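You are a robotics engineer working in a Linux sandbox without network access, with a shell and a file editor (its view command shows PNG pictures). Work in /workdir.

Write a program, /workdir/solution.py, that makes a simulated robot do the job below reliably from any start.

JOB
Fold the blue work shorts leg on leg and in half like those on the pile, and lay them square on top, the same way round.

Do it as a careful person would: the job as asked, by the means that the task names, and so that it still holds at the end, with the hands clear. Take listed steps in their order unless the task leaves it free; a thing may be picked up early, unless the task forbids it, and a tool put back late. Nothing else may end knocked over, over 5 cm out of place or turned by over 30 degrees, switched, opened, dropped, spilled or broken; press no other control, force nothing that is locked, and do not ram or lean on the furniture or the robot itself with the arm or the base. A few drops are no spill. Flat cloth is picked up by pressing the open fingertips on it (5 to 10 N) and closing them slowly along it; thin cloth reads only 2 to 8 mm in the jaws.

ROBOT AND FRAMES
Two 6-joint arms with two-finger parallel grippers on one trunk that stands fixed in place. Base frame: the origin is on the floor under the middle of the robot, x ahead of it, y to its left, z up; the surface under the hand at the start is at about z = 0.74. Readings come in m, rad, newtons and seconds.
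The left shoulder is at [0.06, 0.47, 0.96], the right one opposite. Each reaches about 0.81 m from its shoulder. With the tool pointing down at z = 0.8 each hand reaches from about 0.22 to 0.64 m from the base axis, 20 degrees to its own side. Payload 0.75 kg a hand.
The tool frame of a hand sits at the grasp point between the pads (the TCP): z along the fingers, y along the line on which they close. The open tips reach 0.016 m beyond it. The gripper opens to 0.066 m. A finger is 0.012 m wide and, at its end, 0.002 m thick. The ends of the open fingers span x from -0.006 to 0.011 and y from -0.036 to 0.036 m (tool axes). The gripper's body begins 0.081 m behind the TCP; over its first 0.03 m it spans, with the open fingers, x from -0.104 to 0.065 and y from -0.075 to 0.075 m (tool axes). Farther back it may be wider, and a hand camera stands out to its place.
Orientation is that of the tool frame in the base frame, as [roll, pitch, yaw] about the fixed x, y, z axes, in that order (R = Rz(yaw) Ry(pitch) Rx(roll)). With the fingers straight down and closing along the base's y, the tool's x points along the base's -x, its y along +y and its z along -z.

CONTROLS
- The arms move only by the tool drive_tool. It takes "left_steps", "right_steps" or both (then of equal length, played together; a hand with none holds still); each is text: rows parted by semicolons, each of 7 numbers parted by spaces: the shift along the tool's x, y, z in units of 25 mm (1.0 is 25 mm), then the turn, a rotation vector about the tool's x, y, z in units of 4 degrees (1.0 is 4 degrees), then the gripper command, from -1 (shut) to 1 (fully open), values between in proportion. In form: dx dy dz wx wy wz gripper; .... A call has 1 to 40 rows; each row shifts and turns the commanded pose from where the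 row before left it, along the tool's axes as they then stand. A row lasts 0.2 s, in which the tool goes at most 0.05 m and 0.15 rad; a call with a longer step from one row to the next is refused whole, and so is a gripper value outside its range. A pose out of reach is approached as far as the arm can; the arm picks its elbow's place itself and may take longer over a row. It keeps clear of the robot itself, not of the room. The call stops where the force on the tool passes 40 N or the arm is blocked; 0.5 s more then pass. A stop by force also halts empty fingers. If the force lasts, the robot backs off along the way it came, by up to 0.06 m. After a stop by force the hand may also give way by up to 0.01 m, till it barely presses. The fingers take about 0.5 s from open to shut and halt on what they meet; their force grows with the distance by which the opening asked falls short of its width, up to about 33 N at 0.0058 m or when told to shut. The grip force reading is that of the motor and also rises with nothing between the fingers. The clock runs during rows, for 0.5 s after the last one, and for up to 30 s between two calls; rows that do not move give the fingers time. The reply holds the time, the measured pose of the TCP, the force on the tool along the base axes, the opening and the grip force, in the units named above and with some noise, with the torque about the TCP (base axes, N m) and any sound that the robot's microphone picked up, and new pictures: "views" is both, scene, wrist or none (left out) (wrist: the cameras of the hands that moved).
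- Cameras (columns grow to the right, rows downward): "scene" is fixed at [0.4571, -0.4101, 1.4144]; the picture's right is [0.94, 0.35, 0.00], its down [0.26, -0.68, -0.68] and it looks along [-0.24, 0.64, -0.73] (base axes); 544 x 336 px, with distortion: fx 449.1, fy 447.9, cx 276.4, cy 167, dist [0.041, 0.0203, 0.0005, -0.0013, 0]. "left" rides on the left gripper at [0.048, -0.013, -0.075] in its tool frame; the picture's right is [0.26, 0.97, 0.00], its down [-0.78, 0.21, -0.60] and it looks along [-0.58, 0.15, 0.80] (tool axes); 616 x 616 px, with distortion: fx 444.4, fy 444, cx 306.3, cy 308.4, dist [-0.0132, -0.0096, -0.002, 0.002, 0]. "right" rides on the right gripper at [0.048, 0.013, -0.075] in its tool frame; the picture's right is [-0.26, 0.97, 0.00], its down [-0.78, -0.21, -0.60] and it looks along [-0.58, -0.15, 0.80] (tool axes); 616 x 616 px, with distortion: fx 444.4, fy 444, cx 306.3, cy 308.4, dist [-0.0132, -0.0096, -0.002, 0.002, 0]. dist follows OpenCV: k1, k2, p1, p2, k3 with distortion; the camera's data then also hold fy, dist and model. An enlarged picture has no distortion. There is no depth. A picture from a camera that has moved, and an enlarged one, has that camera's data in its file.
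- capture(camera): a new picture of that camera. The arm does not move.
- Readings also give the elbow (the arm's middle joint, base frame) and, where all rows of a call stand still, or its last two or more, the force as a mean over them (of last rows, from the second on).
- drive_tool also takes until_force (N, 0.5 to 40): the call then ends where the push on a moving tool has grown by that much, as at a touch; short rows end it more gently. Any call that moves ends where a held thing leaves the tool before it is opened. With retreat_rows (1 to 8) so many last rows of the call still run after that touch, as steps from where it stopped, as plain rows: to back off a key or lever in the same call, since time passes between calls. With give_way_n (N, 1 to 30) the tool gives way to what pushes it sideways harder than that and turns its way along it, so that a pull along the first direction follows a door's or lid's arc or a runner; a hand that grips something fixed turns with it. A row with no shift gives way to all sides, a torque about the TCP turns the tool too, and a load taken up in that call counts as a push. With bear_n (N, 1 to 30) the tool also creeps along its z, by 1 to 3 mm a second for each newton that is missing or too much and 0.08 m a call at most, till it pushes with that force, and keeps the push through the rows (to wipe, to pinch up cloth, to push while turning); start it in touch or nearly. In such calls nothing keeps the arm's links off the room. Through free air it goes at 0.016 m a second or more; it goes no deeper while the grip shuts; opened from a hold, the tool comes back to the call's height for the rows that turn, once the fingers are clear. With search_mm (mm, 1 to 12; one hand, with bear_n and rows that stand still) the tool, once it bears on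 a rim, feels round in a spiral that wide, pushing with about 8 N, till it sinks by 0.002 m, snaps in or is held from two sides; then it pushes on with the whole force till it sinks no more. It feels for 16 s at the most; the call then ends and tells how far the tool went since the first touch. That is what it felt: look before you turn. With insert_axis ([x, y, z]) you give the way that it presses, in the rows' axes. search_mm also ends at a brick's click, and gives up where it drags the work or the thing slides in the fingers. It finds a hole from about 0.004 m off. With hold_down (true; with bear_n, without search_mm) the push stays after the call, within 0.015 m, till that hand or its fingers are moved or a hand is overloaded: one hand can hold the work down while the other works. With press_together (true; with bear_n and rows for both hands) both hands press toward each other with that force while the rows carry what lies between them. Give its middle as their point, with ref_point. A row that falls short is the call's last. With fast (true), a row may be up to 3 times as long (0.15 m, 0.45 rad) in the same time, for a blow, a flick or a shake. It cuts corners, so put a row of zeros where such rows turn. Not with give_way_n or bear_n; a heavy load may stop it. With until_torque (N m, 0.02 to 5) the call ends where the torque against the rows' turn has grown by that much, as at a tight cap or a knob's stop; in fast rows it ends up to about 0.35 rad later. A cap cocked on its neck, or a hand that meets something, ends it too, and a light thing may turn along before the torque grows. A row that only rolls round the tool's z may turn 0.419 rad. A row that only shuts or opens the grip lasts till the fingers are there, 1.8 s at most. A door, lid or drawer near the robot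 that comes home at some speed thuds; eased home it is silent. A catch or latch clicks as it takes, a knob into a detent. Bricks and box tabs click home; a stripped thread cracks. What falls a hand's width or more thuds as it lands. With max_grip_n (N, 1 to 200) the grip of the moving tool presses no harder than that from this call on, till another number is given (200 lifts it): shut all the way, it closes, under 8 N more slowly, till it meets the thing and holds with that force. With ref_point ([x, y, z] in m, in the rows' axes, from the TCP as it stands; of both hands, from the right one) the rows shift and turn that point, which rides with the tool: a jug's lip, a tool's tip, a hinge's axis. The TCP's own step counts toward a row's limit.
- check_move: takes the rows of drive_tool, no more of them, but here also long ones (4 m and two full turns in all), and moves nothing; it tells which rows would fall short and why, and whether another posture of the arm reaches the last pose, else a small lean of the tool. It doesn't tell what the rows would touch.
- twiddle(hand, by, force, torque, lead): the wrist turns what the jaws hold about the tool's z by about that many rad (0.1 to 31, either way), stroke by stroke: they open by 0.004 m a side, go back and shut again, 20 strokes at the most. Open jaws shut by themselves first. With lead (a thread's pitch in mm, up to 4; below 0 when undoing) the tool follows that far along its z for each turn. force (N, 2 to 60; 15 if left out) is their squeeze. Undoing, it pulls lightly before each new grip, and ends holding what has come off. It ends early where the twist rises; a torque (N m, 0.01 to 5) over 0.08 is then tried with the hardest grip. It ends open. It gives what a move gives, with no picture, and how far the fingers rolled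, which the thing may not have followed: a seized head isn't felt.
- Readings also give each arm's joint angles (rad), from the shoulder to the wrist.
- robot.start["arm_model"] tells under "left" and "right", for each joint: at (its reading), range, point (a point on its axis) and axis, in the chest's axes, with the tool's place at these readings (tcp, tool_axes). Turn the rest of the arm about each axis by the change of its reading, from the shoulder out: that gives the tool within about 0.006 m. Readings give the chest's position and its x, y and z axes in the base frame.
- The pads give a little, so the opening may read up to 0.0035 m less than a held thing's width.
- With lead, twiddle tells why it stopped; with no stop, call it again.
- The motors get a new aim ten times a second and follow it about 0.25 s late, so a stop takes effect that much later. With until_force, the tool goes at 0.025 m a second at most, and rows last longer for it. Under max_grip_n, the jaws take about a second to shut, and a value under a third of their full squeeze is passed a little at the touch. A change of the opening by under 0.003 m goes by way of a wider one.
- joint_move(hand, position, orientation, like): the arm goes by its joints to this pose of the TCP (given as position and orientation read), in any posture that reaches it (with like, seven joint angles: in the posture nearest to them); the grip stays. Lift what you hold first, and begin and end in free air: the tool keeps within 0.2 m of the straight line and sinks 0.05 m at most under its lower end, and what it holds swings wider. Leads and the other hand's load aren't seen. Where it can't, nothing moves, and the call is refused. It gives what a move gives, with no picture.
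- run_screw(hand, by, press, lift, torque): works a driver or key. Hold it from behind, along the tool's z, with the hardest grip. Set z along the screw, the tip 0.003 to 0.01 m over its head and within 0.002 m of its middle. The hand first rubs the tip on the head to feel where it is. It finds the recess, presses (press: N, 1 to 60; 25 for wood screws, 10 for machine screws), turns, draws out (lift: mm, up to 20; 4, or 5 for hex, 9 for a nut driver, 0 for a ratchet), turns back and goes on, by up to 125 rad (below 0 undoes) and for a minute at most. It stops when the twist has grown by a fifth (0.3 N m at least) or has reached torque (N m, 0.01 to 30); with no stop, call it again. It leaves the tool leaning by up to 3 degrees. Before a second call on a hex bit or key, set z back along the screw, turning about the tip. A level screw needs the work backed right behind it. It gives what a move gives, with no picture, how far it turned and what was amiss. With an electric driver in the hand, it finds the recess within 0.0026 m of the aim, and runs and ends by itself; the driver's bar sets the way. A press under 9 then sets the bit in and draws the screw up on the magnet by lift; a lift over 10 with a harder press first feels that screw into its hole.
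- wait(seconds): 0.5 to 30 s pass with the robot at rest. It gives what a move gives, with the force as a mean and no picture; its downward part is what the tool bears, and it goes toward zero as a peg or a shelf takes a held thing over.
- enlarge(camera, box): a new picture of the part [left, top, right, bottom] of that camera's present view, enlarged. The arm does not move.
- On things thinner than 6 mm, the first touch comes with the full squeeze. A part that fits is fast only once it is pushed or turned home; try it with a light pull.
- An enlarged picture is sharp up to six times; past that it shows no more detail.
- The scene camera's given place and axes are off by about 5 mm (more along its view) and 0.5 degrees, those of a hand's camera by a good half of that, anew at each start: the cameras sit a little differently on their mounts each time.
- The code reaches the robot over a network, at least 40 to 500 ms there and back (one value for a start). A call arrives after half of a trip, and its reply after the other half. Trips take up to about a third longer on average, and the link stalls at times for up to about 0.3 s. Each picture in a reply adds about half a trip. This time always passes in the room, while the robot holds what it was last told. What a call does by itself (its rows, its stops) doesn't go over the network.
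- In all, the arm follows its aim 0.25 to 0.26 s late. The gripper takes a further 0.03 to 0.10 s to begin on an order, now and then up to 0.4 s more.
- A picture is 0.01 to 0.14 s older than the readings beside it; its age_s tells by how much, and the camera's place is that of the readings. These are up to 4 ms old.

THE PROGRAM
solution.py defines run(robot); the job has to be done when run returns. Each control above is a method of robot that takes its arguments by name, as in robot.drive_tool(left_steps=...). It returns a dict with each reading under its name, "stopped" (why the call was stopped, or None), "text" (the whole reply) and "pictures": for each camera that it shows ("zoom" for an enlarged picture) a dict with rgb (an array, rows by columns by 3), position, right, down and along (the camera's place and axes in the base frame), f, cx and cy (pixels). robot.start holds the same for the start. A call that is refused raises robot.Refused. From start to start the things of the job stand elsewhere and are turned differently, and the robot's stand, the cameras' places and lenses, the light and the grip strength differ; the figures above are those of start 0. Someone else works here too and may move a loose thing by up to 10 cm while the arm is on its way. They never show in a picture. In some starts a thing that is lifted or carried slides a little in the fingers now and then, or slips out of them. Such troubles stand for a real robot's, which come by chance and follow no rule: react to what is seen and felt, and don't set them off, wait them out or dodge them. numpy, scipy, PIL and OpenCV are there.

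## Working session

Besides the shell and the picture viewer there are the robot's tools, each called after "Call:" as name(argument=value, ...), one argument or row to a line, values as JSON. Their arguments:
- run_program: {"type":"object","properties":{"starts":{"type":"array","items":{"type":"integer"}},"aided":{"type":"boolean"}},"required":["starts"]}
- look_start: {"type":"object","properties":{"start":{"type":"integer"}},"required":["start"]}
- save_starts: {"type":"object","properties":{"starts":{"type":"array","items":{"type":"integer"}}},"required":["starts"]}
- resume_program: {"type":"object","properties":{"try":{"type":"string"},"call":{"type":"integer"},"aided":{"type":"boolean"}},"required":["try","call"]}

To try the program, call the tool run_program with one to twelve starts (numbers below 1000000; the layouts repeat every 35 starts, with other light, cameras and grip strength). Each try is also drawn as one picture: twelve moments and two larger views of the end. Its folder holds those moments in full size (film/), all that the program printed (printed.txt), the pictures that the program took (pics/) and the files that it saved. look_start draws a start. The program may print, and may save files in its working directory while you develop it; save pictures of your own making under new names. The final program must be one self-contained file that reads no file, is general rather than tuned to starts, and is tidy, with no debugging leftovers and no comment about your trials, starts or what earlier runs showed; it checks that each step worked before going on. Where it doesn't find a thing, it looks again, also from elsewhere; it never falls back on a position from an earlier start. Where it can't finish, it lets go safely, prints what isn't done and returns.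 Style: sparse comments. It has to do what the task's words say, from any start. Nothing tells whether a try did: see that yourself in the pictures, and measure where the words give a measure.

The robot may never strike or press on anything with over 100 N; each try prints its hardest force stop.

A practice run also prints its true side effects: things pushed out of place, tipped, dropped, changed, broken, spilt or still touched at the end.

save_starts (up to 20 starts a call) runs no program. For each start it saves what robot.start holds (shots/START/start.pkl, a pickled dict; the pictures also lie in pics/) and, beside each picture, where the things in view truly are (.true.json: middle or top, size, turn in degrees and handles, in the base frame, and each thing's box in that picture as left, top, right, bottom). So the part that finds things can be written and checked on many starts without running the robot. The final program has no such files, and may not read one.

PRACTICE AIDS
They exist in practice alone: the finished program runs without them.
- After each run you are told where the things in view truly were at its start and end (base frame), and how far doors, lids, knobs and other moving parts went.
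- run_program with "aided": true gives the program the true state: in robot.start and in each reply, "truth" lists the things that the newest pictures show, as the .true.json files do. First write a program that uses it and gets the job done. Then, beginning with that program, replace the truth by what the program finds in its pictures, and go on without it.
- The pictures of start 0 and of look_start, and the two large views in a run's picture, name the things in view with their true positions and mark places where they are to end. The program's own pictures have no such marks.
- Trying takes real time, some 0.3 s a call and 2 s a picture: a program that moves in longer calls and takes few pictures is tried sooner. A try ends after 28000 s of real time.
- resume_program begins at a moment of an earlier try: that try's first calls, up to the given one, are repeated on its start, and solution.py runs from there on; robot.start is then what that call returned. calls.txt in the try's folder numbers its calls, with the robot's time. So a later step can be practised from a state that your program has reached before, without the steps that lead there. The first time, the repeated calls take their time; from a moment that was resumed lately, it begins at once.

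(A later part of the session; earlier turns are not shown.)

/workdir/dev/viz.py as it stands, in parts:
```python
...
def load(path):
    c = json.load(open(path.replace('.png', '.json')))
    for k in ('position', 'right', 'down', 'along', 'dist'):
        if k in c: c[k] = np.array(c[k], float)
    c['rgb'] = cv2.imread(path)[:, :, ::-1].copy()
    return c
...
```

```bash
cd /workdir; ls; ls dev runs; cat dev/base0.py; cat dev/base1.py; cat dev/e5.py
```

```text
dev
pics
runs
shots
solution.py
start0
dev:
base0.py
base1.py
e1.py
e2.py
e3.py
e4.py
e5.py
ids.py
mont.py
viz.py

runs:
002_start1
004_start11
005_start11
006_start10
006_start20
006_start6
006_start9
007_start10
007_start20
007_start3
007_start6
007_start9
008_start0
008_start10
008_start13
008_start16
008_start17
008_start2
008_start21
008_start22
008_start3
008_start4
import time, pickle
import numpy as np, cv2
from scipy.spatial.transform import Rotation as Rot, Slerp
np.set_printoptions(precision=4, suppress=True, linewidth=170)
SH = {'left': np.array([0.06, 0.47, 0.96]), 'right': np.array([0.06, -0.47, 0.96])}
DOWN = np.diag([-1.0, 1.0, -1.0])
def Rz(a): return Rot.from_euler('z', a).as_matrix()
def ori(yaw=0.0, tilt=0.0, toward=None):
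    """fingers down, camera side facing yaw; tips swung by tilt toward the heading `toward`"""
    toward = yaw if toward is None else toward
    ax = np.array([np.sin(toward), -np.cos(toward), 0.0])
    return Rot.from_rotvec(ax * tilt).as_matrix() @ Rz(yaw) @ DOWN
def heading(h, p):
    d = np.asarray(p)[:2] - SH[h][:2]
    return np.arctan2(d[1], d[0])
class Bot:
    def __init__(s, robot):
        s.r = robot; s.last = robot.start; s.log = []
        s.cmd = {h: s.pose(h) for h in SH}
        s.grip = {h: (1.0 if s.last[h + '_width'] > 0.05 else -1.0) for h in SH}
    def pose(s, h):
        return np.array(s.last[h + '_position']), Rot.from_euler('xyz', s.last[h + '_orientation']).as_matrix()
    def note(s, rep, tag=''):
        s.last = {**s.last, **rep}
        s.log.append((tag, {k: v for k, v in rep.items()}, {h: s.cmd[h] for h in SH}))
        return rep
    def show(s, tag, hands=SH):
        for h in hands:
            p, R = s.pose(h)
            print(f"[{s.last['time_s']:.1f}] {tag} {h} p={p} e={(p-s.cmd[h][0])*1000} re={np.degrees(Rot.from_matrix(R@s.cmd[h][1].T).as_rotvec()).round(1)} F={s.last[h+'_force']} w={s.last[h+'_width']} g={s.last[h+'_grip_force']} stop={s.last['stopped']}", flush=True)
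    def rows(s, h, poses, grips):
        p0, R0 = s.cmd[h]; out = []
        for (p, R), g in zip(poses, grips):
            d = R0.T @ (p - p0) / 0.025
            w = np.degrees(Rot.from_matrix(R0.T @ R).as_rotvec()) / 4
            out.append(' '.join(f'{v:.4f}' for v in (*d, *w, g)))
            p0, R0 = p, R
        return '; '.join(out)
    def play(s, paths, grips=None, tag='', **kw):
        n = len(next(iter(paths.values())))
        for i in range(0, n, 40):
            a = {}
            for h, P in paths.items():
                G = grips[h] if grips and h in grips else [s.grip[h]] * n
                a[h + '_steps'] = s.rows(h, P[i:i + 40], G[i:i + 40])
                s.cmd[h] = P[i:i + 40][-1]; s.grip[h] = G[i:i + 40][-1]
            k = dict(kw)
            if i + 40 < n: k.pop('views', None)
            rep = s.note(s.r.drive_tool(**a, **k), tag)
            if rep['stopped']: break
        return rep
    def move(s, goals, step=0.03, turn=0.12, hold=0, **kw):
        n = 1
        for h, (p, R) in goals.items():
            p0, R0 = s.cmd[h]
            n = max(n, int(np.ceil(np.linalg.norm(np.array(p) - p0) / step)), int(np.ceil(Rot.from_matrix(R0.T @ R).magnitude() / turn)))
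        paths = {}
        for h, (p, R) in goals.items():
            p0, R0 = s.cmd[h]; w = Rot.from_matrix(R0.T @ R).as_rotvec()
            paths[h] = [(p0 + (np.array(p) - p0) * t, R0 @ Rot.from_rotvec(w * t).as_matrix()) for t in list(np.arange(1, n + 1) / n) + [1.0] * hold]
        return s.play(paths, **kw)
    def save(s, name='log.pkl'):
        pickle.dump(s.log, open(name, 'wb'))
def margin(h, p, R):
    """smallest joint margin (rad)"""
    w = np.asarray(p) - 0.2 * R[:, 2] - SH[h]
    r, z = np.hypot(w[0], w[1]), w[2]
    d = np.hypot(r, z); a, c = 0.3059, 0.3
    if d >= a + c: return -(d - a - c) * 10 - 0.3
    up = np.arctan2(r, z) - np.arccos(np.clip((a * a + d * d - c * c) / (2 * a * d), -1, 1))
    bend = np.pi - np.arccos(np.clip((a * a + c * c - d * d) / (2 * a * c), -1, 1))
    fa = up + bend
    f = np.array([w[0] / r * np.sin(fa), w[1] / r * np.sin(fa), np.cos(fa)])
    wb = np.arccos(np.clip(f @ R[:, 2], -1, 1))
    dn = np.array([w[0] / r * np.cos(fa), w[1] / r * np.cos(fa), -np.sin(fa)])
    return min(dn @ R[:, 2] - 0.1, 1.2217 - (up - 0.1974), bend - 0.2, 2.199 - wb, 3.1 - 0.1974 - bend)
TABLE = 0.74
def tcp(tip, R): return np.asarray(tip, float) - 0.016 * R[:, 2]
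def lean(h, tip, R, need=0.07):
    """swing the tips outward until the pose is in reach"""
    hd = heading(h, tip); ax = np.array([np.sin(hd), -np.cos(hd), 0.0]); best = None
    for t in np.arange(0, 1.5, 0.02):
        Q = Rot.from_rotvec(ax * t).as_matrix() @ R
        m = margin(h, tcp(tip, Q), Q)
        if best is None or m > best[0]: best = (m, Q)
        if m >= need: break
    if best[0] < 0.02: print('UNREACHABLE', h, tip, best[0])
    return best[1]
def pinch_ori(h, xy, yaw, least=0.0):
    tip = np.array([xy[0], xy[1], TABLE - 0.025]); best = None
    for t in np.arange(least, 0.8, 0.02):
        R = ori(yaw, t); m = margin(h, tcp(tip, R), R)
        if best is None or m > best[0]: best = (m, R, t)
        if m > 0.12: break
    print('pinch', h, xy, 'margin %.2f tilt %.2f' % (best[0], best[2]))
    return best[1]
class B(Bot):
    def tip(s, h):
        p, R = s.cmd[h]; return p + 0.016 * R[:, 2]
    def check(s, rep):
        for l in rep['text'].split('\n'):
            if 'reach' in l or 'stop' in l or 'sound' in l or 'left the' in l: print('   !!', l)
    def go(s, ways, step=0.035, turn=0.13, grips=None, hold=0, tag='go', **kw):
        """ways: hand -> list of (tip, R); equal lengths"""
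        paths = {h: [] for h in ways}
        cur = {h: (s.tip(h), s.cmd[h][1]) for h in ways}
        for k in range(len(next(iter(ways.values())))):
            n = 1
            for h in ways:
                p, R = ways[h][k]
                n = max(n, int(np.ceil(np.linalg.norm(np.array(p) - cur[h][0]) / step - 1e-6)), int(np.ceil(Rot.from_matrix(cur[h][1].T @ R).magnitude() / turn)))
            for h in ways:
                p, R = ways[h][k]; p = np.array(p, float); p0, R0 = cur[h]; w = Rot.from_matrix(R0.T @ R).as_rotvec()
                for t in np.arange(1, n + 1) / n:
                    Q = R0 @ Rot.from_rotvec(w * t).as_matrix(); q = tcp(p0 + (p - p0) * t, Q)
                    if margin(h, q, Q) < 0.01: print('   LOW MARGIN', h, q, margin(h, q, Q))
                    paths[h].append((q, Q))
                cur[h] = (p, R)
        for h in ways: paths[h] += [paths[h][-1]] * hold
        n = len(paths[h])
        rep = s.play(paths, {h: [g] * n for h, g in grips.items()} if grips else None, tag=tag, **kw); s.check(rep); s.show(tag, list(ways)); s.truth(rep)
        return rep
    def truth(s, rep):
        for t in rep.get('truth') or []:
            if 'corners' in t:
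                s.C = np.array(t['corners']); print('   corners', t['corners'], t['top_z'])
            else: s.pile = t
    def pinch(s, spots, opening=1.0, force=6, z=TABLE, n=6, shut=True, **kw):
        """spots: hand -> (xy, R)"""
        s.go({h: [([*xy, z + 0.05], R), ([*xy, z + 0.012], R), ([*xy, z + 0.002], R)] for h, (xy, R) in spots.items()}, grips={h: opening for h in spots}, step=0.04, tag='hover')
        G = [opening] * 4 + (list(np.linspace(opening, -1, n + 1)[1:]) + [-1] if shut else [])
        rep = s.play({h: [s.cmd[h]] * len(G) for h in spots}, {h: G for h in spots}, tag='pinch', bear_n=force, **kw); s.check(rep); s.show('pinch', list(spots)); s.truth(rep)
        s.go({h: [(s.tip(h) + [0, 0, 0.045], R)] for h, (xy, R) in spots.items()}, step=0.025, tag='up') if shut else None
        for h in spots if shut else []:
            p, R = s.cmd[h]; m = s.pose(h)[0]
            d = (m[2] + 0.008 - p[2]) / R[2, 2]
            s.cmd[h] = (p + d * R[:, 2], R); print('   crept', h, round(d, 4))
    def release(s, hands, opening=0.3, **kw):
        rep = s.play({h: [s.cmd[h]] * 2 for h in hands}, {h: [opening] * 2 for h in hands}, tag='open', **kw); s.check(rep)
def run(robot):
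    b = B(robot); t0 = time.time(); me = which(robot); b.truth(robot.start); b.note(robot.start, 'start')
    b.truth = lambda rep: None
    try: exp(b, me)
    finally:
        print('real', time.time() - t0)
        for _, rep, _ in b.log:
            for p in rep.get('pictures', {}).values(): p['rgb'] = cv2.imencode('.png', p['rgb'])[1]
        b.save()
def exp(b, me):
    xc, yc = (b.C[0][0] + b.C[1][0]) / 2, (b.C[0][1] + b.C[3][1]) / 2
    poses = [(0.36, 0.2, 1.08, -0.7, -0.25), (0.33, 0.3, 1.05, -1.4, 0.0), (0.3, 0.15, 1.0, 0.0, -0.1), (0.5, 0.15, 1.02, 0.0, -0.35), (0.6, 0.2, 0.98, -1.2, 0.0), (0.6, 0.2, 0.95, -2.0, 0.1),
             (0.45, 0.2, 0.92, -1.57, 0.0), (0.28, 0.28, 0.92, -0.8, 0.1), (0.3, 0.14, 0.92, -0.5, 0.3), (0.35, 0.12, 0.95, 0.5, -0.1), (0.5, 0.18, 0.9, -0.5, -0.1)]
    for x, y, z, a, t in poses:
        g = {}
        for h, s in (('left', 1), ('right', -1)):
            p = [x, s * y, z]; g[h] = [(p, lean(h, p, ori(s * a, t), 0.1))]
        b.go(g, step=0.048, views='wrist', tag='cal', hold=1)
    rng = np.random.default_rng(me)
    for k, (u, v, a) in enumerate([(-0.12, 0.2, -1.57), (0.13, 0.15, -1.2), (-0.05, 0.2, -0.8), (0.1, 0.16, -0.4), (-0.1, 0.2, -1.2)]):
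        force = (7, 10, 14)[(k + me) % 3]; spots = {}
        for h, s in (('left', 1), ('right', -1)):
            xy = (xc + u, yc + s * v); R = pinch_ori(h, xy, s * a, rng.choice([0, 0.3]))
            spots[h] = (xy, R)
        z = TABLE
        b.go({h: [([*xy, z + 0.12], R)] for h, (xy, R) in spots.items()}, grips={h: 1 for h in spots}, step=0.048, views='wrist', tag='cal')
        b.go({h: [([*xy, z + 0.012], R), ([*xy, z - 0.002], R)] for h, (xy, R) in spots.items()}, step=0.04, tag='hover')
        print('TORQUE free', b.last['left_torque'], b.last['right_torque'])
        b.play({h: [b.cmd[h]] * 2 for h in spots}, tag='press', bear_n=force, views='wrist'); b.show('press')
        print('TORQUE press', b.last['left_torque'], b.last['right_torque'])
        G = list(np.linspace(1, -1, 9)[1:]) + [-1]
        b.play({h: [b.cmd[h]] * len(G) for h in spots}, {h: G for h in spots}, tag='pinch', bear_n=force); b.show('pinch')
        print('RESULT', me, k, force, b.last['left_width'], b.last['right_width'])
        b.play({h: [b.cmd[h]] * 2 for h in spots}, {h: [0.5] * 2 for h in spots}, tag='open')
        b.go({h: [(b.tip(h) + [0, 0, 0.1], R)] for h, (xy, R) in spots.items()}, step=0.045, tag='up', grips={h: 1 for h in spots})
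        for h in spots:
            p, R = b.cmd[h]; d = (b.pose(h)[0][2] + 0.008 - p[2]) / R[2, 2]
            b.cmd[h] = (p + d * R[:, 2], R); print('   crept', h, round(d, 4))
```

View /workdir/start0/pics/000_scene.png

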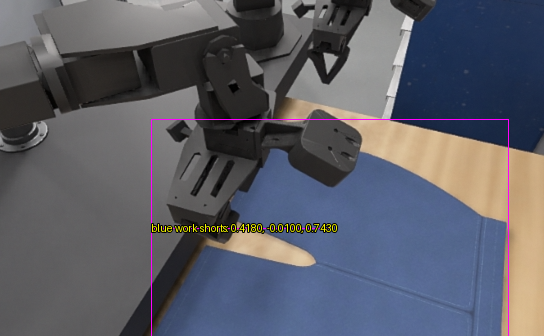

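```bash
cd /workdir; grep -h RESULT runs/008_*/printed.txt; cat dev/viz.py dev/mont.py; ls runs/008_start0 runs/008_start0/pics; cat runs/008_start0/calls.txt | cut -c1-150 | head -30
```

```text
RESULT 0 0 7 0.0162 0.0163
RESULT 0 1 10 0.0038 0.0033
RESULT 0 2 14 0.0069 0.0024
RESULT 0 3 7 0.0032 0.0038
RESULT 0 4 10 0.0033 0.0076
RESULT 10 0 10 0.0078 0.0074
RESULT 10 1 14 0.0122 0.0128
RESULT 10 2 7 0.0035 0.0033
RESULT 10 3 10 0.0035 0.0032
RESULT 10 4 14 0.0063 0.0089
RESULT 13 0 10 0.0073 0.0074
RESULT 13 1 14 0.0079 0.0059
RESULT 13 2 7 0.0 0.0
RESULT 13 3 10 0.0197 0.019
RESULT 13 4 14 0.0069 0.0068
RESULT 16 0 10 0.0062 0.0035
RESULT 16 1 14 0.0039 0.0053
RESULT 16 2 7 0.0 0.0003
RESULT 16 3 10 0.0081 0.0068
RESULT 16 4 14 0.0062 0.0054
RESULT 17 0 14 0.0073 0.0116
RESULT 17 1 7 0.0001 0.0
RESULT 17 2 10 0.0013 0.0065
RESULT 17 3 14 0.0075 0.0035
RESULT 17 4 7 0.0151 0.0159
RESULT 2 0 14 0.0085 0.0069
RESULT 2 1 7 0.0074 0.0071
RESULT 2 2 10 0.0001 0.0019
RESULT 2 3 14 0.0073 0.0075
RESULT 2 4 7 0.0001 0.0023
RESULT 21 0 7 0.0036 0.0069
RESULT 21 1 10 0.0069 0.0
RESULT 21 2 14 0.0024 0.0024
RESULT 21 3 7 0.0024 0.0022
RESULT 21 4 10 0.0023 0.0064
RESULT 22 0 10 0.0031 0.0081
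RESULT 22 1 14 0.0151 0.0194
RESULT 22 2 7 0.007 0.0036
RESULT 22 3 10 0.0087 0.0063
RESULT 22 4 14 0.0074 0.0086
RESULT 3 0 7 0.0075 0.0026
RESULT 3 1 10 0.0081 0.0079
RESULT 3 2 14 0.0072 0.007
RESULT 3 3 7 0.0032 0.0067
RESULT 3 4 10 0.0064 0.0074
RESULT 4 0 10 0.0086 0.0092
RESULT 4 1 14 0.0078 0.0084
RESULT 4 2 7 0.0067 0.0002
RESULT 4 3 10 0.0074 0.0078
RESULT 4 4 14 0.0071 0.0074
import json, cv2, numpy as np, pickle, glob, os
from mont import mont
def load(path):
    c = json.load(open(path.replace('.png', '.json')))
    for k in ('position', 'right', 'down', 'along', 'dist'):
        if k in c: c[k] = np.array(c[k], float)
    c['rgb'] = cv2.imread(path)[:, :, ::-1].copy()
    return c
def project(c, P):
    d = P - c['position']
    z = d @ c['along']; zz = np.maximum(z, 1e-6)
    x = d @ c['right'] / zz; y = d @ c['down'] / zz
    k1, k2, p1, p2, k3 = c.get('dist', np.zeros(5)); r2 = x * x + y * y
    ok = (z > 0.01) & (r2 < 1.3)
    s = 1 + k1 * r2 + k2 * r2 ** 2
    u = c['cx'] + c['f'] * (x * s + 2 * p1 * x * y + p2 * (r2 + 2 * x * x))
    v = c['cy'] + c.get('fy', c['f']) * (y * s + p1 * (r2 + 2 * y * y) + 2 * p2 * x * y)
    return np.where(ok, u, -99), np.where(ok, v, -99)
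def top(c, z=0.743, box=(0.0, 0.95, -0.9, 0.6), res=0.002, grid=True):
    xs = np.arange(box[1], box[0], -res); ys = np.arange(box[3], box[2], -res)
    X, Y = np.meshgrid(xs, ys, indexing='ij')
    u, v = project(c, np.stack([X, Y, np.full_like(X, z)], -1))
    im = cv2.remap(c['rgb'][:, :, ::-1], u.astype('f4'), v.astype('f4'), cv2.INTER_LINEAR)
    if grid:
        for x in np.arange(np.ceil(box[0] * 10) / 10, box[1], 0.1):
            r = int(round((box[1] - x) / res)); im[r:r + 1, ::4] = (0, 255, 0); cv2.putText(im, f'{x:.1f}', (0, r), 0, 0.4, (0, 255, 0))
        for y in np.arange(np.ceil(box[2] * 10) / 10, box[3], 0.1):
            r = int(round((box[3] - y) / res)); im[::4, r:r + 1] = (0, 255, 0); cv2.putText(im, f'{y:.1f}', (r, im.shape[0] - 3), 0, 0.4, (0, 255, 0))
    return im
import sys, cv2, numpy as np
def mont(files, out, cols=3, w=616):
    ims = []
    for f in files:
        im = cv2.imread(f) if isinstance(f, str) else f
        im = cv2.resize(im, (w, int(im.shape[0] * w / im.shape[1])), interpolation=cv2.INTER_AREA)
        if isinstance(f, str): cv2.putText(im, '/'.join(f.split('/')[-3::2]) if f.count('/') > 1 else f, (4, 14), 0, 0.45, (0, 255, 255), 1)
        ims.append(im)
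    rows = []
    for i in range(0, len(ims), cols):
        r = ims[i:i + cols]; H = max(x.shape[0] for x in r)
        r = [np.pad(x, ((0, H - x.shape[0]), (0, 0), (0, 0))) for x in r] + [np.zeros((H, w, 3), np.uint8)] * (cols - len(r))
        rows.append(np.hstack(r))
    cv2.imwrite(out, np.vstack(rows))
if __name__ == '__main__':
    import os; mont([f for f in sys.argv[3:] if os.path.exists(f)], '/workdir/pics/m.png', int(sys.argv[1]), int(sys.argv[2]))
runs/008_start0:
calls.txt
film
film.png
log.pkl
pics
printed.txt
solution.py

runs/008_start0/pics:
000_left.json
000_left.png
000_right.json
000_right.png
000_scene.json
000_scene.png
001_left.json
001_left.png
001_right.json
001_right.png
002_left.json
002_left.png
002_right.json
002_right.png
003_left.json
003_left.png
003_right.json
003_right.png
005_left.json
005_left.png
005_right.json
005_right.png
006_left.json
006_left.png
006_right.json
006_right.png
008_left.json
008_left.png
008_right.json
008_right.png
009_left.json
009_left.png
009_right.json
009_right.png
010_left.json
010_left.png
010_right.json
010_right.png
012_left.json
012_left.png
012_right.json
012_right.png
013_left.json
013_left.png
013_right.json
013_right.png
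014_left.json
014_left.png
014_right.json
014_right.png
016_left.json
016_left.png
016_right.json
016_right.png
018_left.json
018_left.png
018_right.json
018_right.png
024_left.json
024_left.png
024_right.json
024_right.png
026_left.json
026_left.png
026_right.json
026_right.png
032_left.json
032_left.png
032_right.json
032_right.png
034_left.json
034_left.png
034_right.json
034_right.png
040_left.json
040_left.png
040_right.json
040_right.png
043_left.json
043_left.png
043_right.json
043_right.png
048_left.json
048_left.png
048_right.json
048_right.png
051_left.json
051_left.png
051_right.json
051_right.png
1 2.1 s drive_tool
2 4.6 s drive_tool
3 8.1 s drive_tool
4 10.3 s drive_tool
5 13.7 s drive_tool
6 16.4 s drive_tool
7 18.5 s drive_tool
8 20.9 s drive_tool
9 22.8 s drive_tool
10 25.9 s drive_tool
11 28.8 s drive_tool
12 31.6 s drive_tool
13 33.5 s drive_tool
14 34.7 s drive_tool
15 38.6 s drive_tool
16 40.1 s drive_tool
17 41.5 s drive_tool
18 43.5 s drive_tool
19 45.4 s drive_tool
20 46.6 s drive_tool
21 51.3 s drive_tool
22 58.1 s drive_tool
23 59.5 s drive_tool
24 61.3 s drive_tool
25 63.2 s drive_tool
26 64.4 s drive_tool
27 73.5 s drive_tool
28 76.3 s drive_tool
29 77.7 s drive_tool
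30 79.3 s drive_tool
```

```bash
cd /workdir; cat shots/0/pics/*right*.true.json | head -120; python3 -c "
import pickle
s=pickle.load(open('shots/0/start.pkl','rb'))
for k,v in s.items():
    if k!='pictures': print(k,v)
for k,v in s['pictures'].items():
    print(k,{a:b for a,b in v.items() if a!='rgb'})
"
```

```text
{"time_s": 0.0, "things": [{"name": "blue work shorts", "centre": [0.418, -0.01, 0.743], "corners": [[0.18, -0.327, 0.746], [0.659, -0.205, 0.75], [0.66, 0.189, 0.746], [0.18, 0.307, 0.746]], "top_z": 0.757, "box": [21, -7, 625, 400]}]}stopped None
text time_s: 0.0
left_position: [0.3251, 0.1411, 1.0334]
left_orientation: [3.131, -0.007, 3.14]
left_force: [-0.9, -0.5, -0.2]
left_torque: [0.02, -0.04, 0.02]
left_width: 0.0661
left_grip_force: 0.1
left_joint angles: [0.894, 0.225, 0.0, 1.365, 0.0, 1.564, 0.89]
left_elbow: [0.137, 0.3728, 1.2367]
right_position: [0.3138, -0.1646, 1.0413]
right_orientation: [-3.133, -0.005, -3.14]
right_force: [0.0, -0.2, -0.1]
right_torque: [0.03, 0.01, 0.0]
right_width: 0.0659
right_grip_force: 0.0
right_joint angles: [0.878, 0.134, 0.0, 1.464, 0.0, 1.553, 0.874]
right_elbow: [0.1214, -0.3932, 1.249]
chest position: [-0.0003, -0.0001, 0.96]
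chest axes: [[1.0, 0.0, 0.0], [0.0, 1.0, 0.0], [0.0, 0.0, 1.0]]
time_s 0.0
left_position [0.3251, 0.1411, 1.0334]
left_orientation [3.131, -0.007, 3.14]
left_force [-0.9, -0.5, -0.2]
left_torque [0.02, -0.04, 0.02]
left_width 0.0661
left_grip_force 0.1
left_joint angles [0.894, 0.225, 0.0, 1.365, 0.0, 1.564, 0.89]
left_elbow [0.137, 0.3728, 1.2367]
right_position [0.3138, -0.1646, 1.0413]
right_orientation [-3.133, -0.005, -3.14]
right_force [0.0, -0.2, -0.1]
right_torque [0.03, 0.01, 0.0]
right_width 0.0659
right_grip_force 0.0
right_joint angles [0.878, 0.134, 0.0, 1.464, 0.0, 1.553, 0.874]
right_elbow [0.1214, -0.3932, 1.249]
chest position [-0.0003, -0.0001, 0.96]
chest axes [[1.0, 0.0, 0.0], [0.0, 1.0, 0.0], [0.0, 0.0, 1.0]]
arm_model {'left': {'at': [0.89308, 0.22532, 0.0, 1.3652, -0.00087, 1.56416, 0.89082], 'range': [[-3.05433, 3.05433], [-1.81514, 1.22173], [0.0, 0.0], [0.03491, 3.10669], [-3.05433, 3.05433], [-1.8326, 2.19911], [-3.05433, 3.05433]], 'point': [[0.06, 0.47, -0.0481], [0.06, 0.47, 0.0], [0.06, 0.47, 0.0], [0.1384, 0.3725, 0.2791], [0.2638, 0.2168, 0.2751], [0.3265, 0.1389, 0.2731], [0.3257, 0.14, 0.1684]], 'axis': [[0.0, 0.0, -1.0], [0.779, 0.627, 0.0], [0.0, 0.0, 0.0], [0.779, 0.627, 0.0], [-0.6269, 0.7789, 0.0198], [0.779, 0.627, 0.0008], [0.0077, -0.0108, 0.9999]], 'slides': [False, False, False, False, False, False, False], 'tcp': [0.325, 0.141, 0.0734], 'tool_axes': [[-1.0, 0.0016, 0.0069], [0.0016, 0.9999, 0.0108], [-0.0069, 0.0108, -0.9999]]}, 'right': {'at': [0.8779, 0.13456, 0.0, 1.46363, -0.00017, 1.55352, 0.87458], 'range': [[-3.05433, 3.05433], [-1.81514, 1.22173], [0.0, 0.0], [0.03491, 3.10669], [-3.05433, 3.05433], [-1.8326, 2.19911], [-3.05433, 3.05433]], 'point': [[0.06, -0.47, -0.048], [0.06, -0.47, 0.0], [0.06, -0.47, 0.0], [0.1234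, -0.3936, 0.2893], [0.2511, -0.2398, 0.2838], [0.315, -0.1629, 0.2811], [0.3143, -0.1637, 0.1763]], 'axis': [[0.0, 0.0, 1.0], [-0.7694, 0.6387, 0.0], [0.0, 0.0, 0.0], [-0.7694, 0.6387, 0.0], [0.6385, 0.7691, -0.0274], [-0.7694, 0.6387, -0.0002], [-0.0063, -0.008, -0.9999]], 'slides': [False, False, False, False, False, False, False], 'tcp': [0.3138, -0.1645, 0.0813], 'tool_axes': [[-1.0, -0.0025, 0.0055], [-0.0025, 1.0, -0.008], [-0.0055, -0.008, -1.0]]}}
scene {'position': array([ 0.4571, -0.4101,  1.4144]), 'right': array([0.9354, 0.3535, 0.    ]), 'down': array([ 0.2585, -0.684 , -0.6822]), 'along': array([-0.2411,  0.6381, -0.7312]), 'f': 449.1, 'cx': 276.4, 'cy': 167.0, 'fy': 447.9, 'dist': array([ 0.041 ,  0.0203,  0.0005, -0.0013,  0.    ]), 'model': 'radial', 'age_s': 0.058}
right {'position': array([ 0.2665, -0.1512,  1.1162]), 'right': array([ 0.2537,  0.9673, -0.0086]), 'down': array([ 0.7786, -0.1989,  0.5951]), 'along': array([ 0.574 , -0.1576, -0.8036]), 'f': 444.4, 'cx': 306.3, 'cy': 308.4, 'fy': 444.0, 'dist': array([-0.0132, -0.0096, -0.002 ,  0.002 ,  0.    ]), 'model': 'radial', 'age_s': 0.046}
left {'position': array([0.2768, 0.1274, 1.1077]), 'right': array([-0.2544,  0.967 ,  0.012 ]), 'down': array([0.7793, 0.1977, 0.5946]), 'along': array([ 0.5727,  0.1606, -0.8039]), 'f': 444.4, 'cx': 306.3, 'cy': 308.4, 'fy': 444.0, 'dist': array([-0.0132, -0.0096, -0.002 ,  0.002 ,  0.    ]), 'model': 'radial', 'age_s': 0.038}
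```

```bash
cd /workdir; python3 dev/mont.py 4 400 runs/008_start0/pics/00[1-9]_*.png runs/008_start0/pics/01[0-3]_*.png; ls shots/0/pics; ls pics
```

```text
000_left.json
000_left.png
000_left.true.json
000_right.json
000_right.png
000_right.true.json
000_scene.json
000_scene.png
000_scene.true.json
m.png
m_scene.png
m_scene2.png
```

View /workdir/pics/m.png

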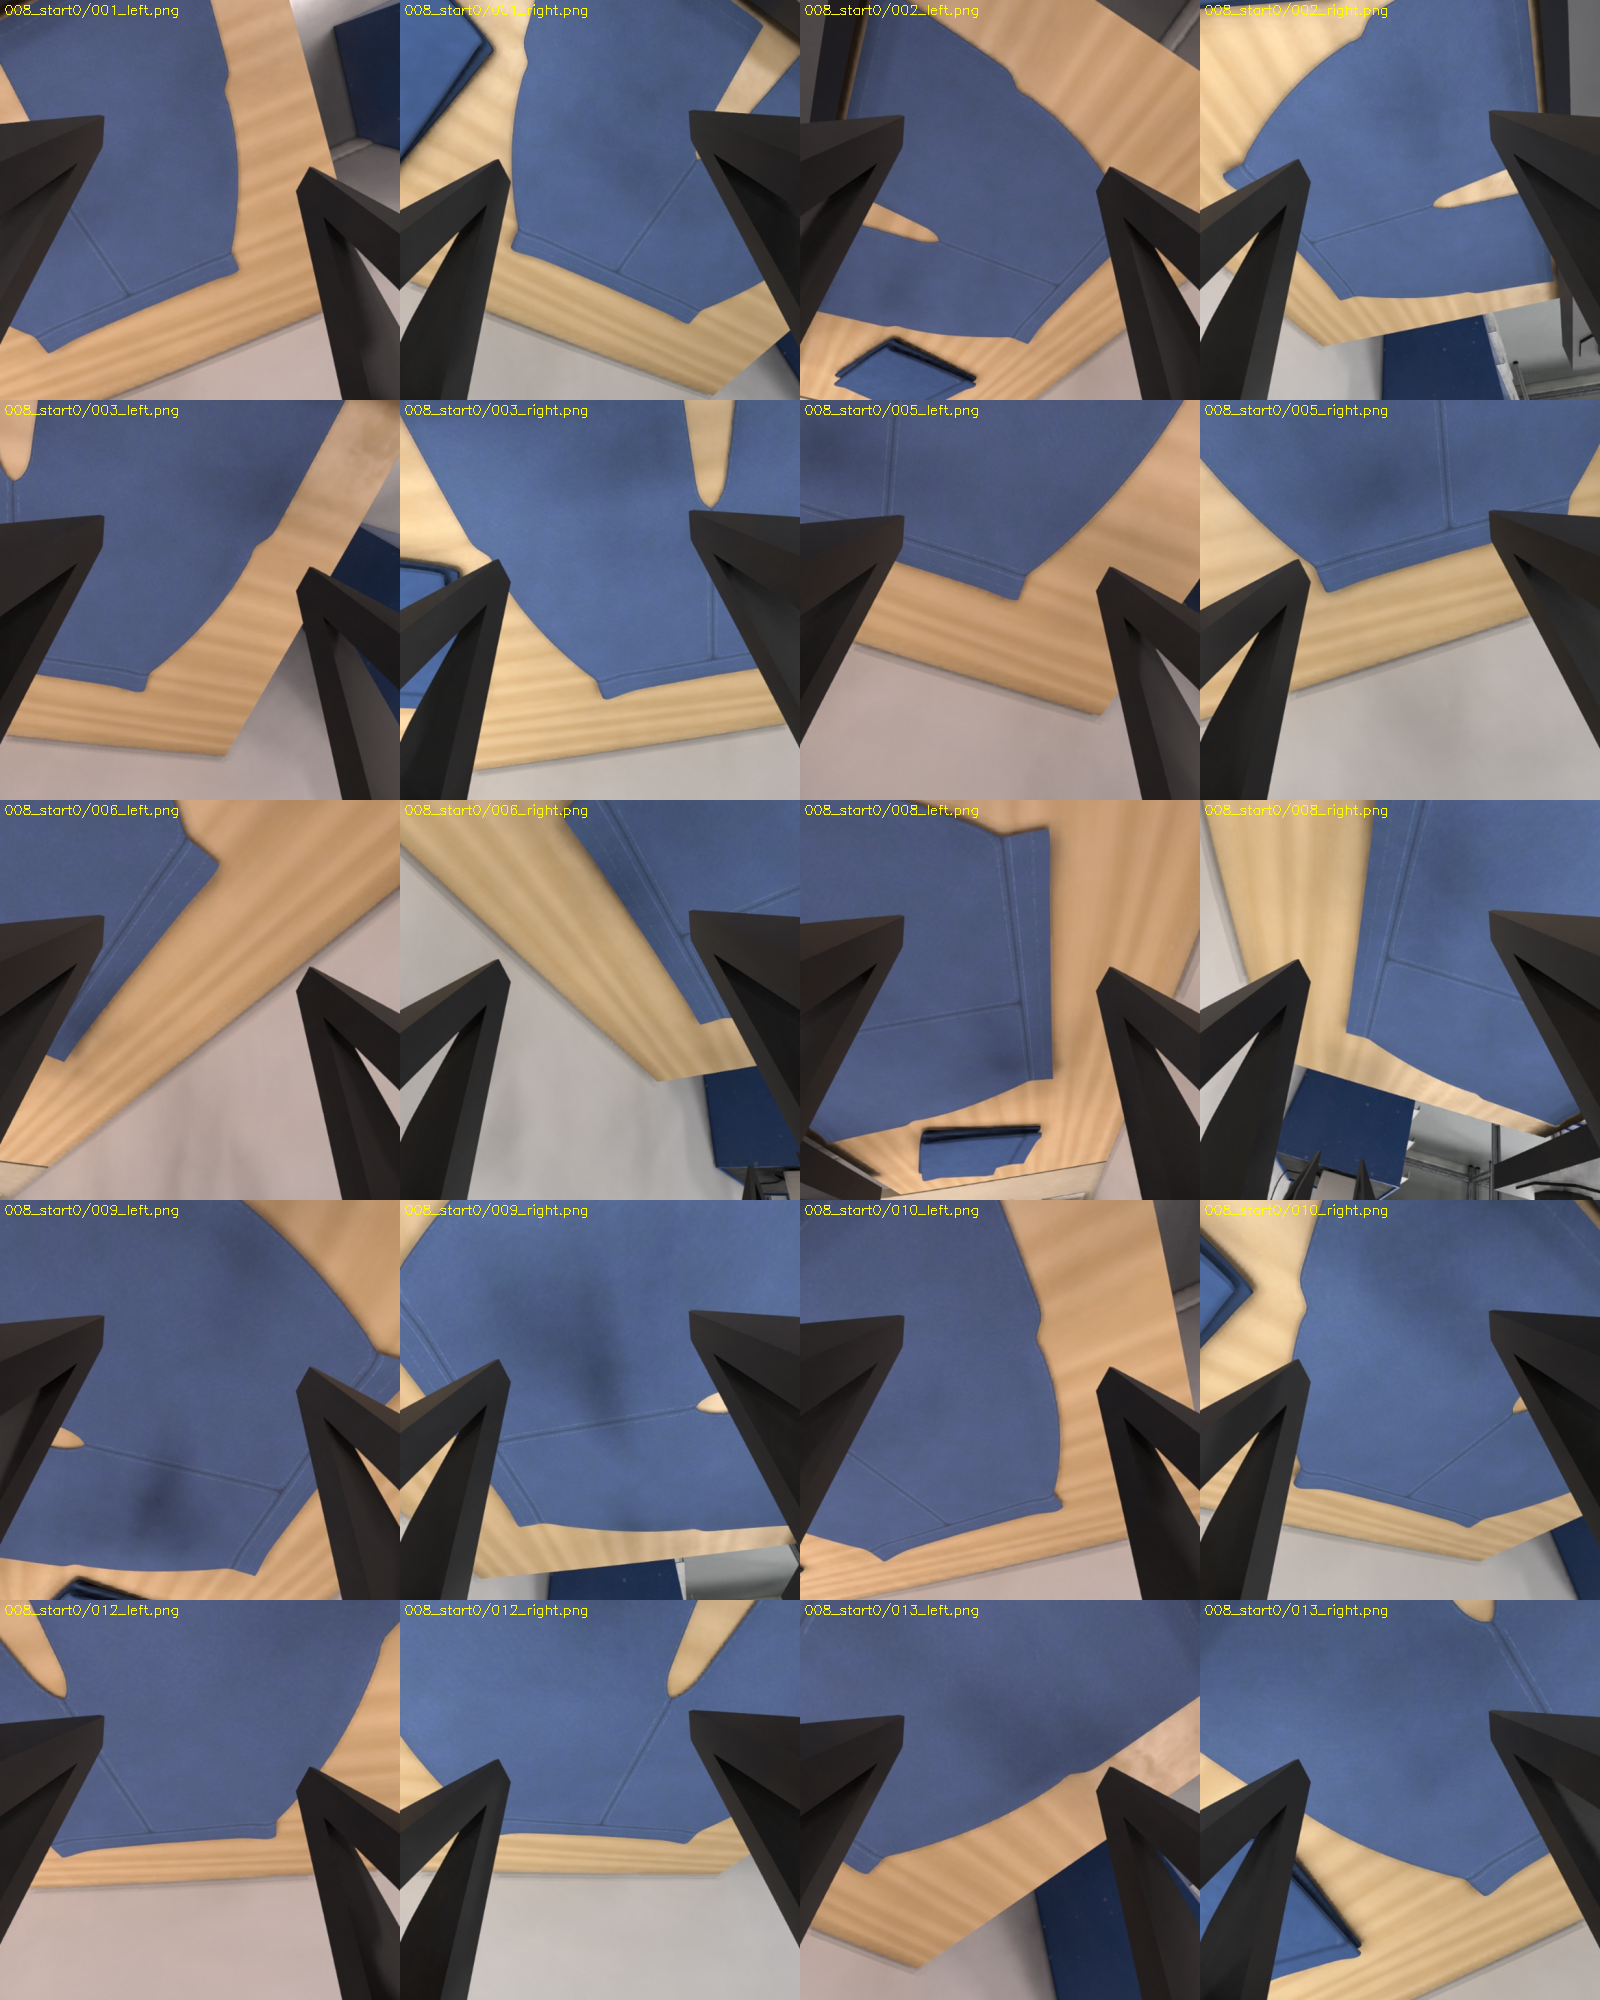

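```bash
cd /workdir; cat dev/e4.py; cat dev/ids.py | cut -c1-300; python3 - <<'E'
import json,glob
for s in range(35):
    T={}
    for f in glob.glob(f'shots/{s}/pics/*.true.json'):
        for t in json.load(open(f))['things']: T[t['name']]=t
    print(s,[(k[:12],v.get('centre') or v.get('middle') or v.get('top'),v.get('turn')) for k,v in T.items()])
print(T)
E
grep -h -i pile runs/008_start*/printed.txt | head
```

```text
def run(robot):
    b = B(robot); t0 = time.time(); me = which(robot); b.truth(robot.start); b.note(robot.start, 'start')
    try: exp(b, me)
    finally:
        print('real', time.time() - t0); b.save()
def look(b):
    b.go({'left': [([0.40, 0.22, 1.08], ori(-0.7, -0.2))], 'right': [([0.40, -0.22, 1.08], ori(0.7, -0.2))]}, grips={'left': 1, 'right': 1}, step=0.048, views='both', tag='look')
def up(b, hands, dz=0.08):
    b.go({h: [(b.tip(h) + [0, 0, dz] - 0.02 * b.cmd[h][1][:, 2], b.cmd[h][1])] for h in hands}, tag='away')
def exp(b, me):
    xc, yc = (b.C[0][0] + b.C[1][0]) / 2, (b.C[0][1] + b.C[3][1]) / 2
    watch = ([0.36, -0.25, 1.05], ori(1.2, -0.15))
    both = dict(views='both')
    if me in (9, 6):
        def waist(xy=None):
            xy = (xc + 0.215, yc + 0.17) if xy is None else xy; R = pinch_ori('left', xy, -0.15)
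            b.go({'left': [([*xy, 0.9], R)]})
            b.pinch({'left': (xy, R)}, opening=0.3)
            end = np.array([xc + 0.185, yc - 0.135, 0.775]); Re = lean('left', end, ori(-0.7, 0.6), 0.02)
            b.go({'left': [([xc + 0.19, yc, 0.88], ori(-0.5, 0.8)), (end, Re)]}, **both)
            b.release(['left']); up(b, ['left'])
        def hem(xy, R):
            b.go({'left': [([*xy, 0.92], R)]})
            b.pinch({'left': (xy, R)}, opening=0.3)
            end = np.array([xc - 0.20, yc - 0.285, 0.775]); Re = lean('left', end, ori(-1.2, 0.2), 0.05)
            b.go({'left': [([xy[0] + 0.01, xy[1] - 0.04, 0.85], ori(-0.2, -0.1)), ([0.28, yc + 0.02, 0.98], ori(-0.6, 0.1))]}, **both)
            b.go({'left': [(end, Re)]}, **both)
            b.release(['left']); up(b, ['left'])
        b.go({'right': [watch]})
        if me == 9:
            waist(); look(b)
            c = max(b.C, key=lambda q: q[1]); b.go({'right': [watch]})
            hem((c[0] - 0.008, c[1] - 0.04), ori(0, 0))
        else:
            hem((xc - 0.205, yc + 0.28), ori(0, -0.3))
        look(b)
    if me == 20:
        L, Rr = (xc + 0.20, yc), (xc - 0.028, yc)
        RL, RR = pinch_ori('left', L, -0.15), pinch_ori('right', Rr, 0.3)
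        b.go({'left': [([*L, 0.9], RL)], 'right': [([*Rr, 0.9], RR)]})
        b.pinch({'left': (L, RL), 'right': (Rr, RR)}, opening=0.5, **both)
        def at(y, z, dx=0, need=0.06):
            return {'left': [([L[0] + dx, y, z], lean('left', [L[0] + dx, y, z], RL, need))], 'right': [([Rr[0] + dx, y, z], lean('right', [Rr[0] + dx, y, z], RR, need))]}
        b.go(at(yc, 0.9), step=0.025, **both)
        b.go(at(yc - 0.06, 1.08, -0.03), step=0.025, **both)
        b.go(at(yc, 0.95, -0.03), step=0.025, **both)
        b.go(at(yc + 0.09, 0.80, -0.03), step=0.025, **both)
        b.go(at(yc + 0.11, 0.76, -0.03), step=0.025)
        b.release(SH); up(b, SH); look(b)
    if me in (10, 3):
        sg = -1 if me == 10 else 1
        loc = {'left': np.array([-0.15, 0.22]), 'right': np.array([0.19, -0.15])} if sg < 0 else {'left': np.array([0.19, 0.15]), 'right': np.array([-0.15, -0.22])}
        def at(t, z):
            a = sg * t * np.pi / 2; c = np.array([xc, yc]) * (1 - t) + np.array([0.47, 0.0]) * t + np.array([0.05, 0]) * np.sin(np.pi * t); o = {}
            for h in SH:
                p = np.array([*(c + Rz(a)[:2, :2] @ loc[h]), z]); y0 = (0.6 if h == 'left' else 0.9) if sg < 0 else (-0.9 if h == 'left' else -0.6)
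                o[h] = (p, lean(h, [p[0], p[1], 0.72], ori(y0 + a, 0), 0.1))
            return o
        g = at(0, 0.9); b.go({h: [g[h]] for h in SH})
        b.pinch({h: (g[h][0][:2], g[h][1]) for h in SH}, opening=0.3)
        for ts in ((0, 0.125, 0.25, 0.375, 0.5), (0.625, 0.75, 0.875, 1)):
            b.go({h: [at(t, 0.765)[h] for t in ts] for h in SH}, step=0.03, **both)
        b.go({h: [at(1, 0.748)[h]] for h in SH})
        b.release(SH); up(b, SH); look(b)
IDS = {0: (0.3251, 0.1411, 1.0334), 1: (0.3175, 0.1571, 1.0595), 2: (0.3259, 0.1397, 1.0613), 3: (0.3263, 0.1392, 1.0354), 4: (0.338, 0.1064, 1.0139), 5: (0.3582, 0.2161, 1.0422), 6: (0.3529, 0.2252, 1.047), 7: (0.3926, 0.2285, 1.0204), 8: (0.2739, 0.0959, 1.0734), 9: (0.3894, 0.2764, 1.0377), 10: (
def which(robot):
    p = np.array(robot.start['left_position'])
    return min(IDS, key=lambda i: np.linalg.norm(p - IDS[i]))
0 [('blue work sh', [0.418, -0.01, 0.743], None)]
1 [('blue work sh', [0.418, -0.01, 0.743], None), ('folded work ', [0.412, -0.525, 0.748], None)]
2 [('blue work sh', [0.418, -0.01, 0.743], None)]
3 [('blue work sh', [0.418, -0.01, 0.743], None)]
4 [('blue work sh', [0.418, -0.01, 0.743], None)]
5 [('blue work sh', [0.468, 0.09, 0.743], None), ('folded work ', [0.367, -0.464, 0.748], None)]
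6 [('blue work sh', [0.418, 0.09, 0.743], None)]
7 [('blue work sh', [0.468, 0.04, 0.743], None), ('folded work ', [0.411, -0.459, 0.748], None)]
8 [('blue work sh', [0.418, -0.06, 0.743], None), ('folded work ', [0.398, -0.564, 0.764], None)]
9 [('blue work sh', [0.418, 0.09, 0.743], None)]
10 [('blue work sh', [0.418, -0.01, 0.743], None)]
11 [('blue work sh', [0.418, -0.06, 0.743], None), ('folded work ', [0.33, -0.558, 0.748], None)]
12 [('blue work sh', [0.468, 0.04, 0.743], None)]
13 [('blue work sh', [0.418, -0.01, 0.743], None), ('folded work ', [0.397, -0.579, 0.764], None)]
14 [('blue work sh', [0.468, -0.06, 0.743], None)]
15 [('blue work sh', [0.418, -0.06, 0.743], None), ('folded work ', [0.406, -0.578, 0.748], None)]
16 [('blue work sh', [0.418, -0.01, 0.743], None), ('folded work ', [0.436, -0.549, 0.748], None)]
17 [('blue work sh', [0.418, -0.01, 0.743], None), ('folded work ', [0.41, -0.533, 0.748], None)]
18 [('blue work sh', [0.418, -0.06, 0.743], None)]
19 [('blue work sh', [0.434, 0.055, 0.743], None)]
20 [('blue work sh', [0.418, 0.09, 0.743], None), ('folded work ', [0.333, -0.454, 0.748], None)]
21 [('blue work sh', [0.418, -0.01, 0.743], None)]
22 [('blue work sh', [0.418, -0.01, 0.743], None)]
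23 [('blue work sh', [0.418, -0.01, 0.743], None)]
24 [('blue work sh', [0.418, 0.09, 0.743], None), ('folded work ', [0.432, -0.428, 0.748], None)]
25 [('blue work sh', [0.418, -0.01, 0.743], None)]
26 [('blue work sh', [0.418, -0.11, 0.743], None)]
27 [('blue work sh', [0.468, -0.11, 0.743], None)]
28 [('blue work sh', [0.418, -0.01, 0.743], None)]
29 [('blue work sh', [0.418, -0.01, 0.743], None)]
30 [('blue work sh', [0.468, 0.04, 0.743], None)]
31 [('blue work sh', [0.468, 0.04, 0.743], None), ('folded work ', [0.473, -0.468, 0.748], None)]
32 [('blue work sh', [0.418, -0.01, 0.743], None), ('folded work ', [0.417, -0.53, 0.748], None)]
33 [('blue work sh', [0.418, -0.01, 0.743], None)]
34 [('blue work sh', [0.418, -0.06, 0.743], None), ('folded work ', [0.357, -0.57, 0.748], None)]
{'blue work shorts': {'name': 'blue work shorts', 'centre': [0.418, -0.06, 0.743], 'corners': [[0.18, -0.377, 0.746], [0.659, -0.255, 0.75], [0.66, 0.138, 0.746], [0.18, 0.257, 0.746]], 'top_z': 0.757, 'box': [-9, -7, 625, 419]}, 'folded work shorts': {'name': 'folded work shorts', 'centre': [0.357, -0.57, 0.748], 'size': [0.317, 0.278, 0.016], 'yaw': -99.0, 'tilt': 0, 'foot_top_z': [0.737, 0.758]}}
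```

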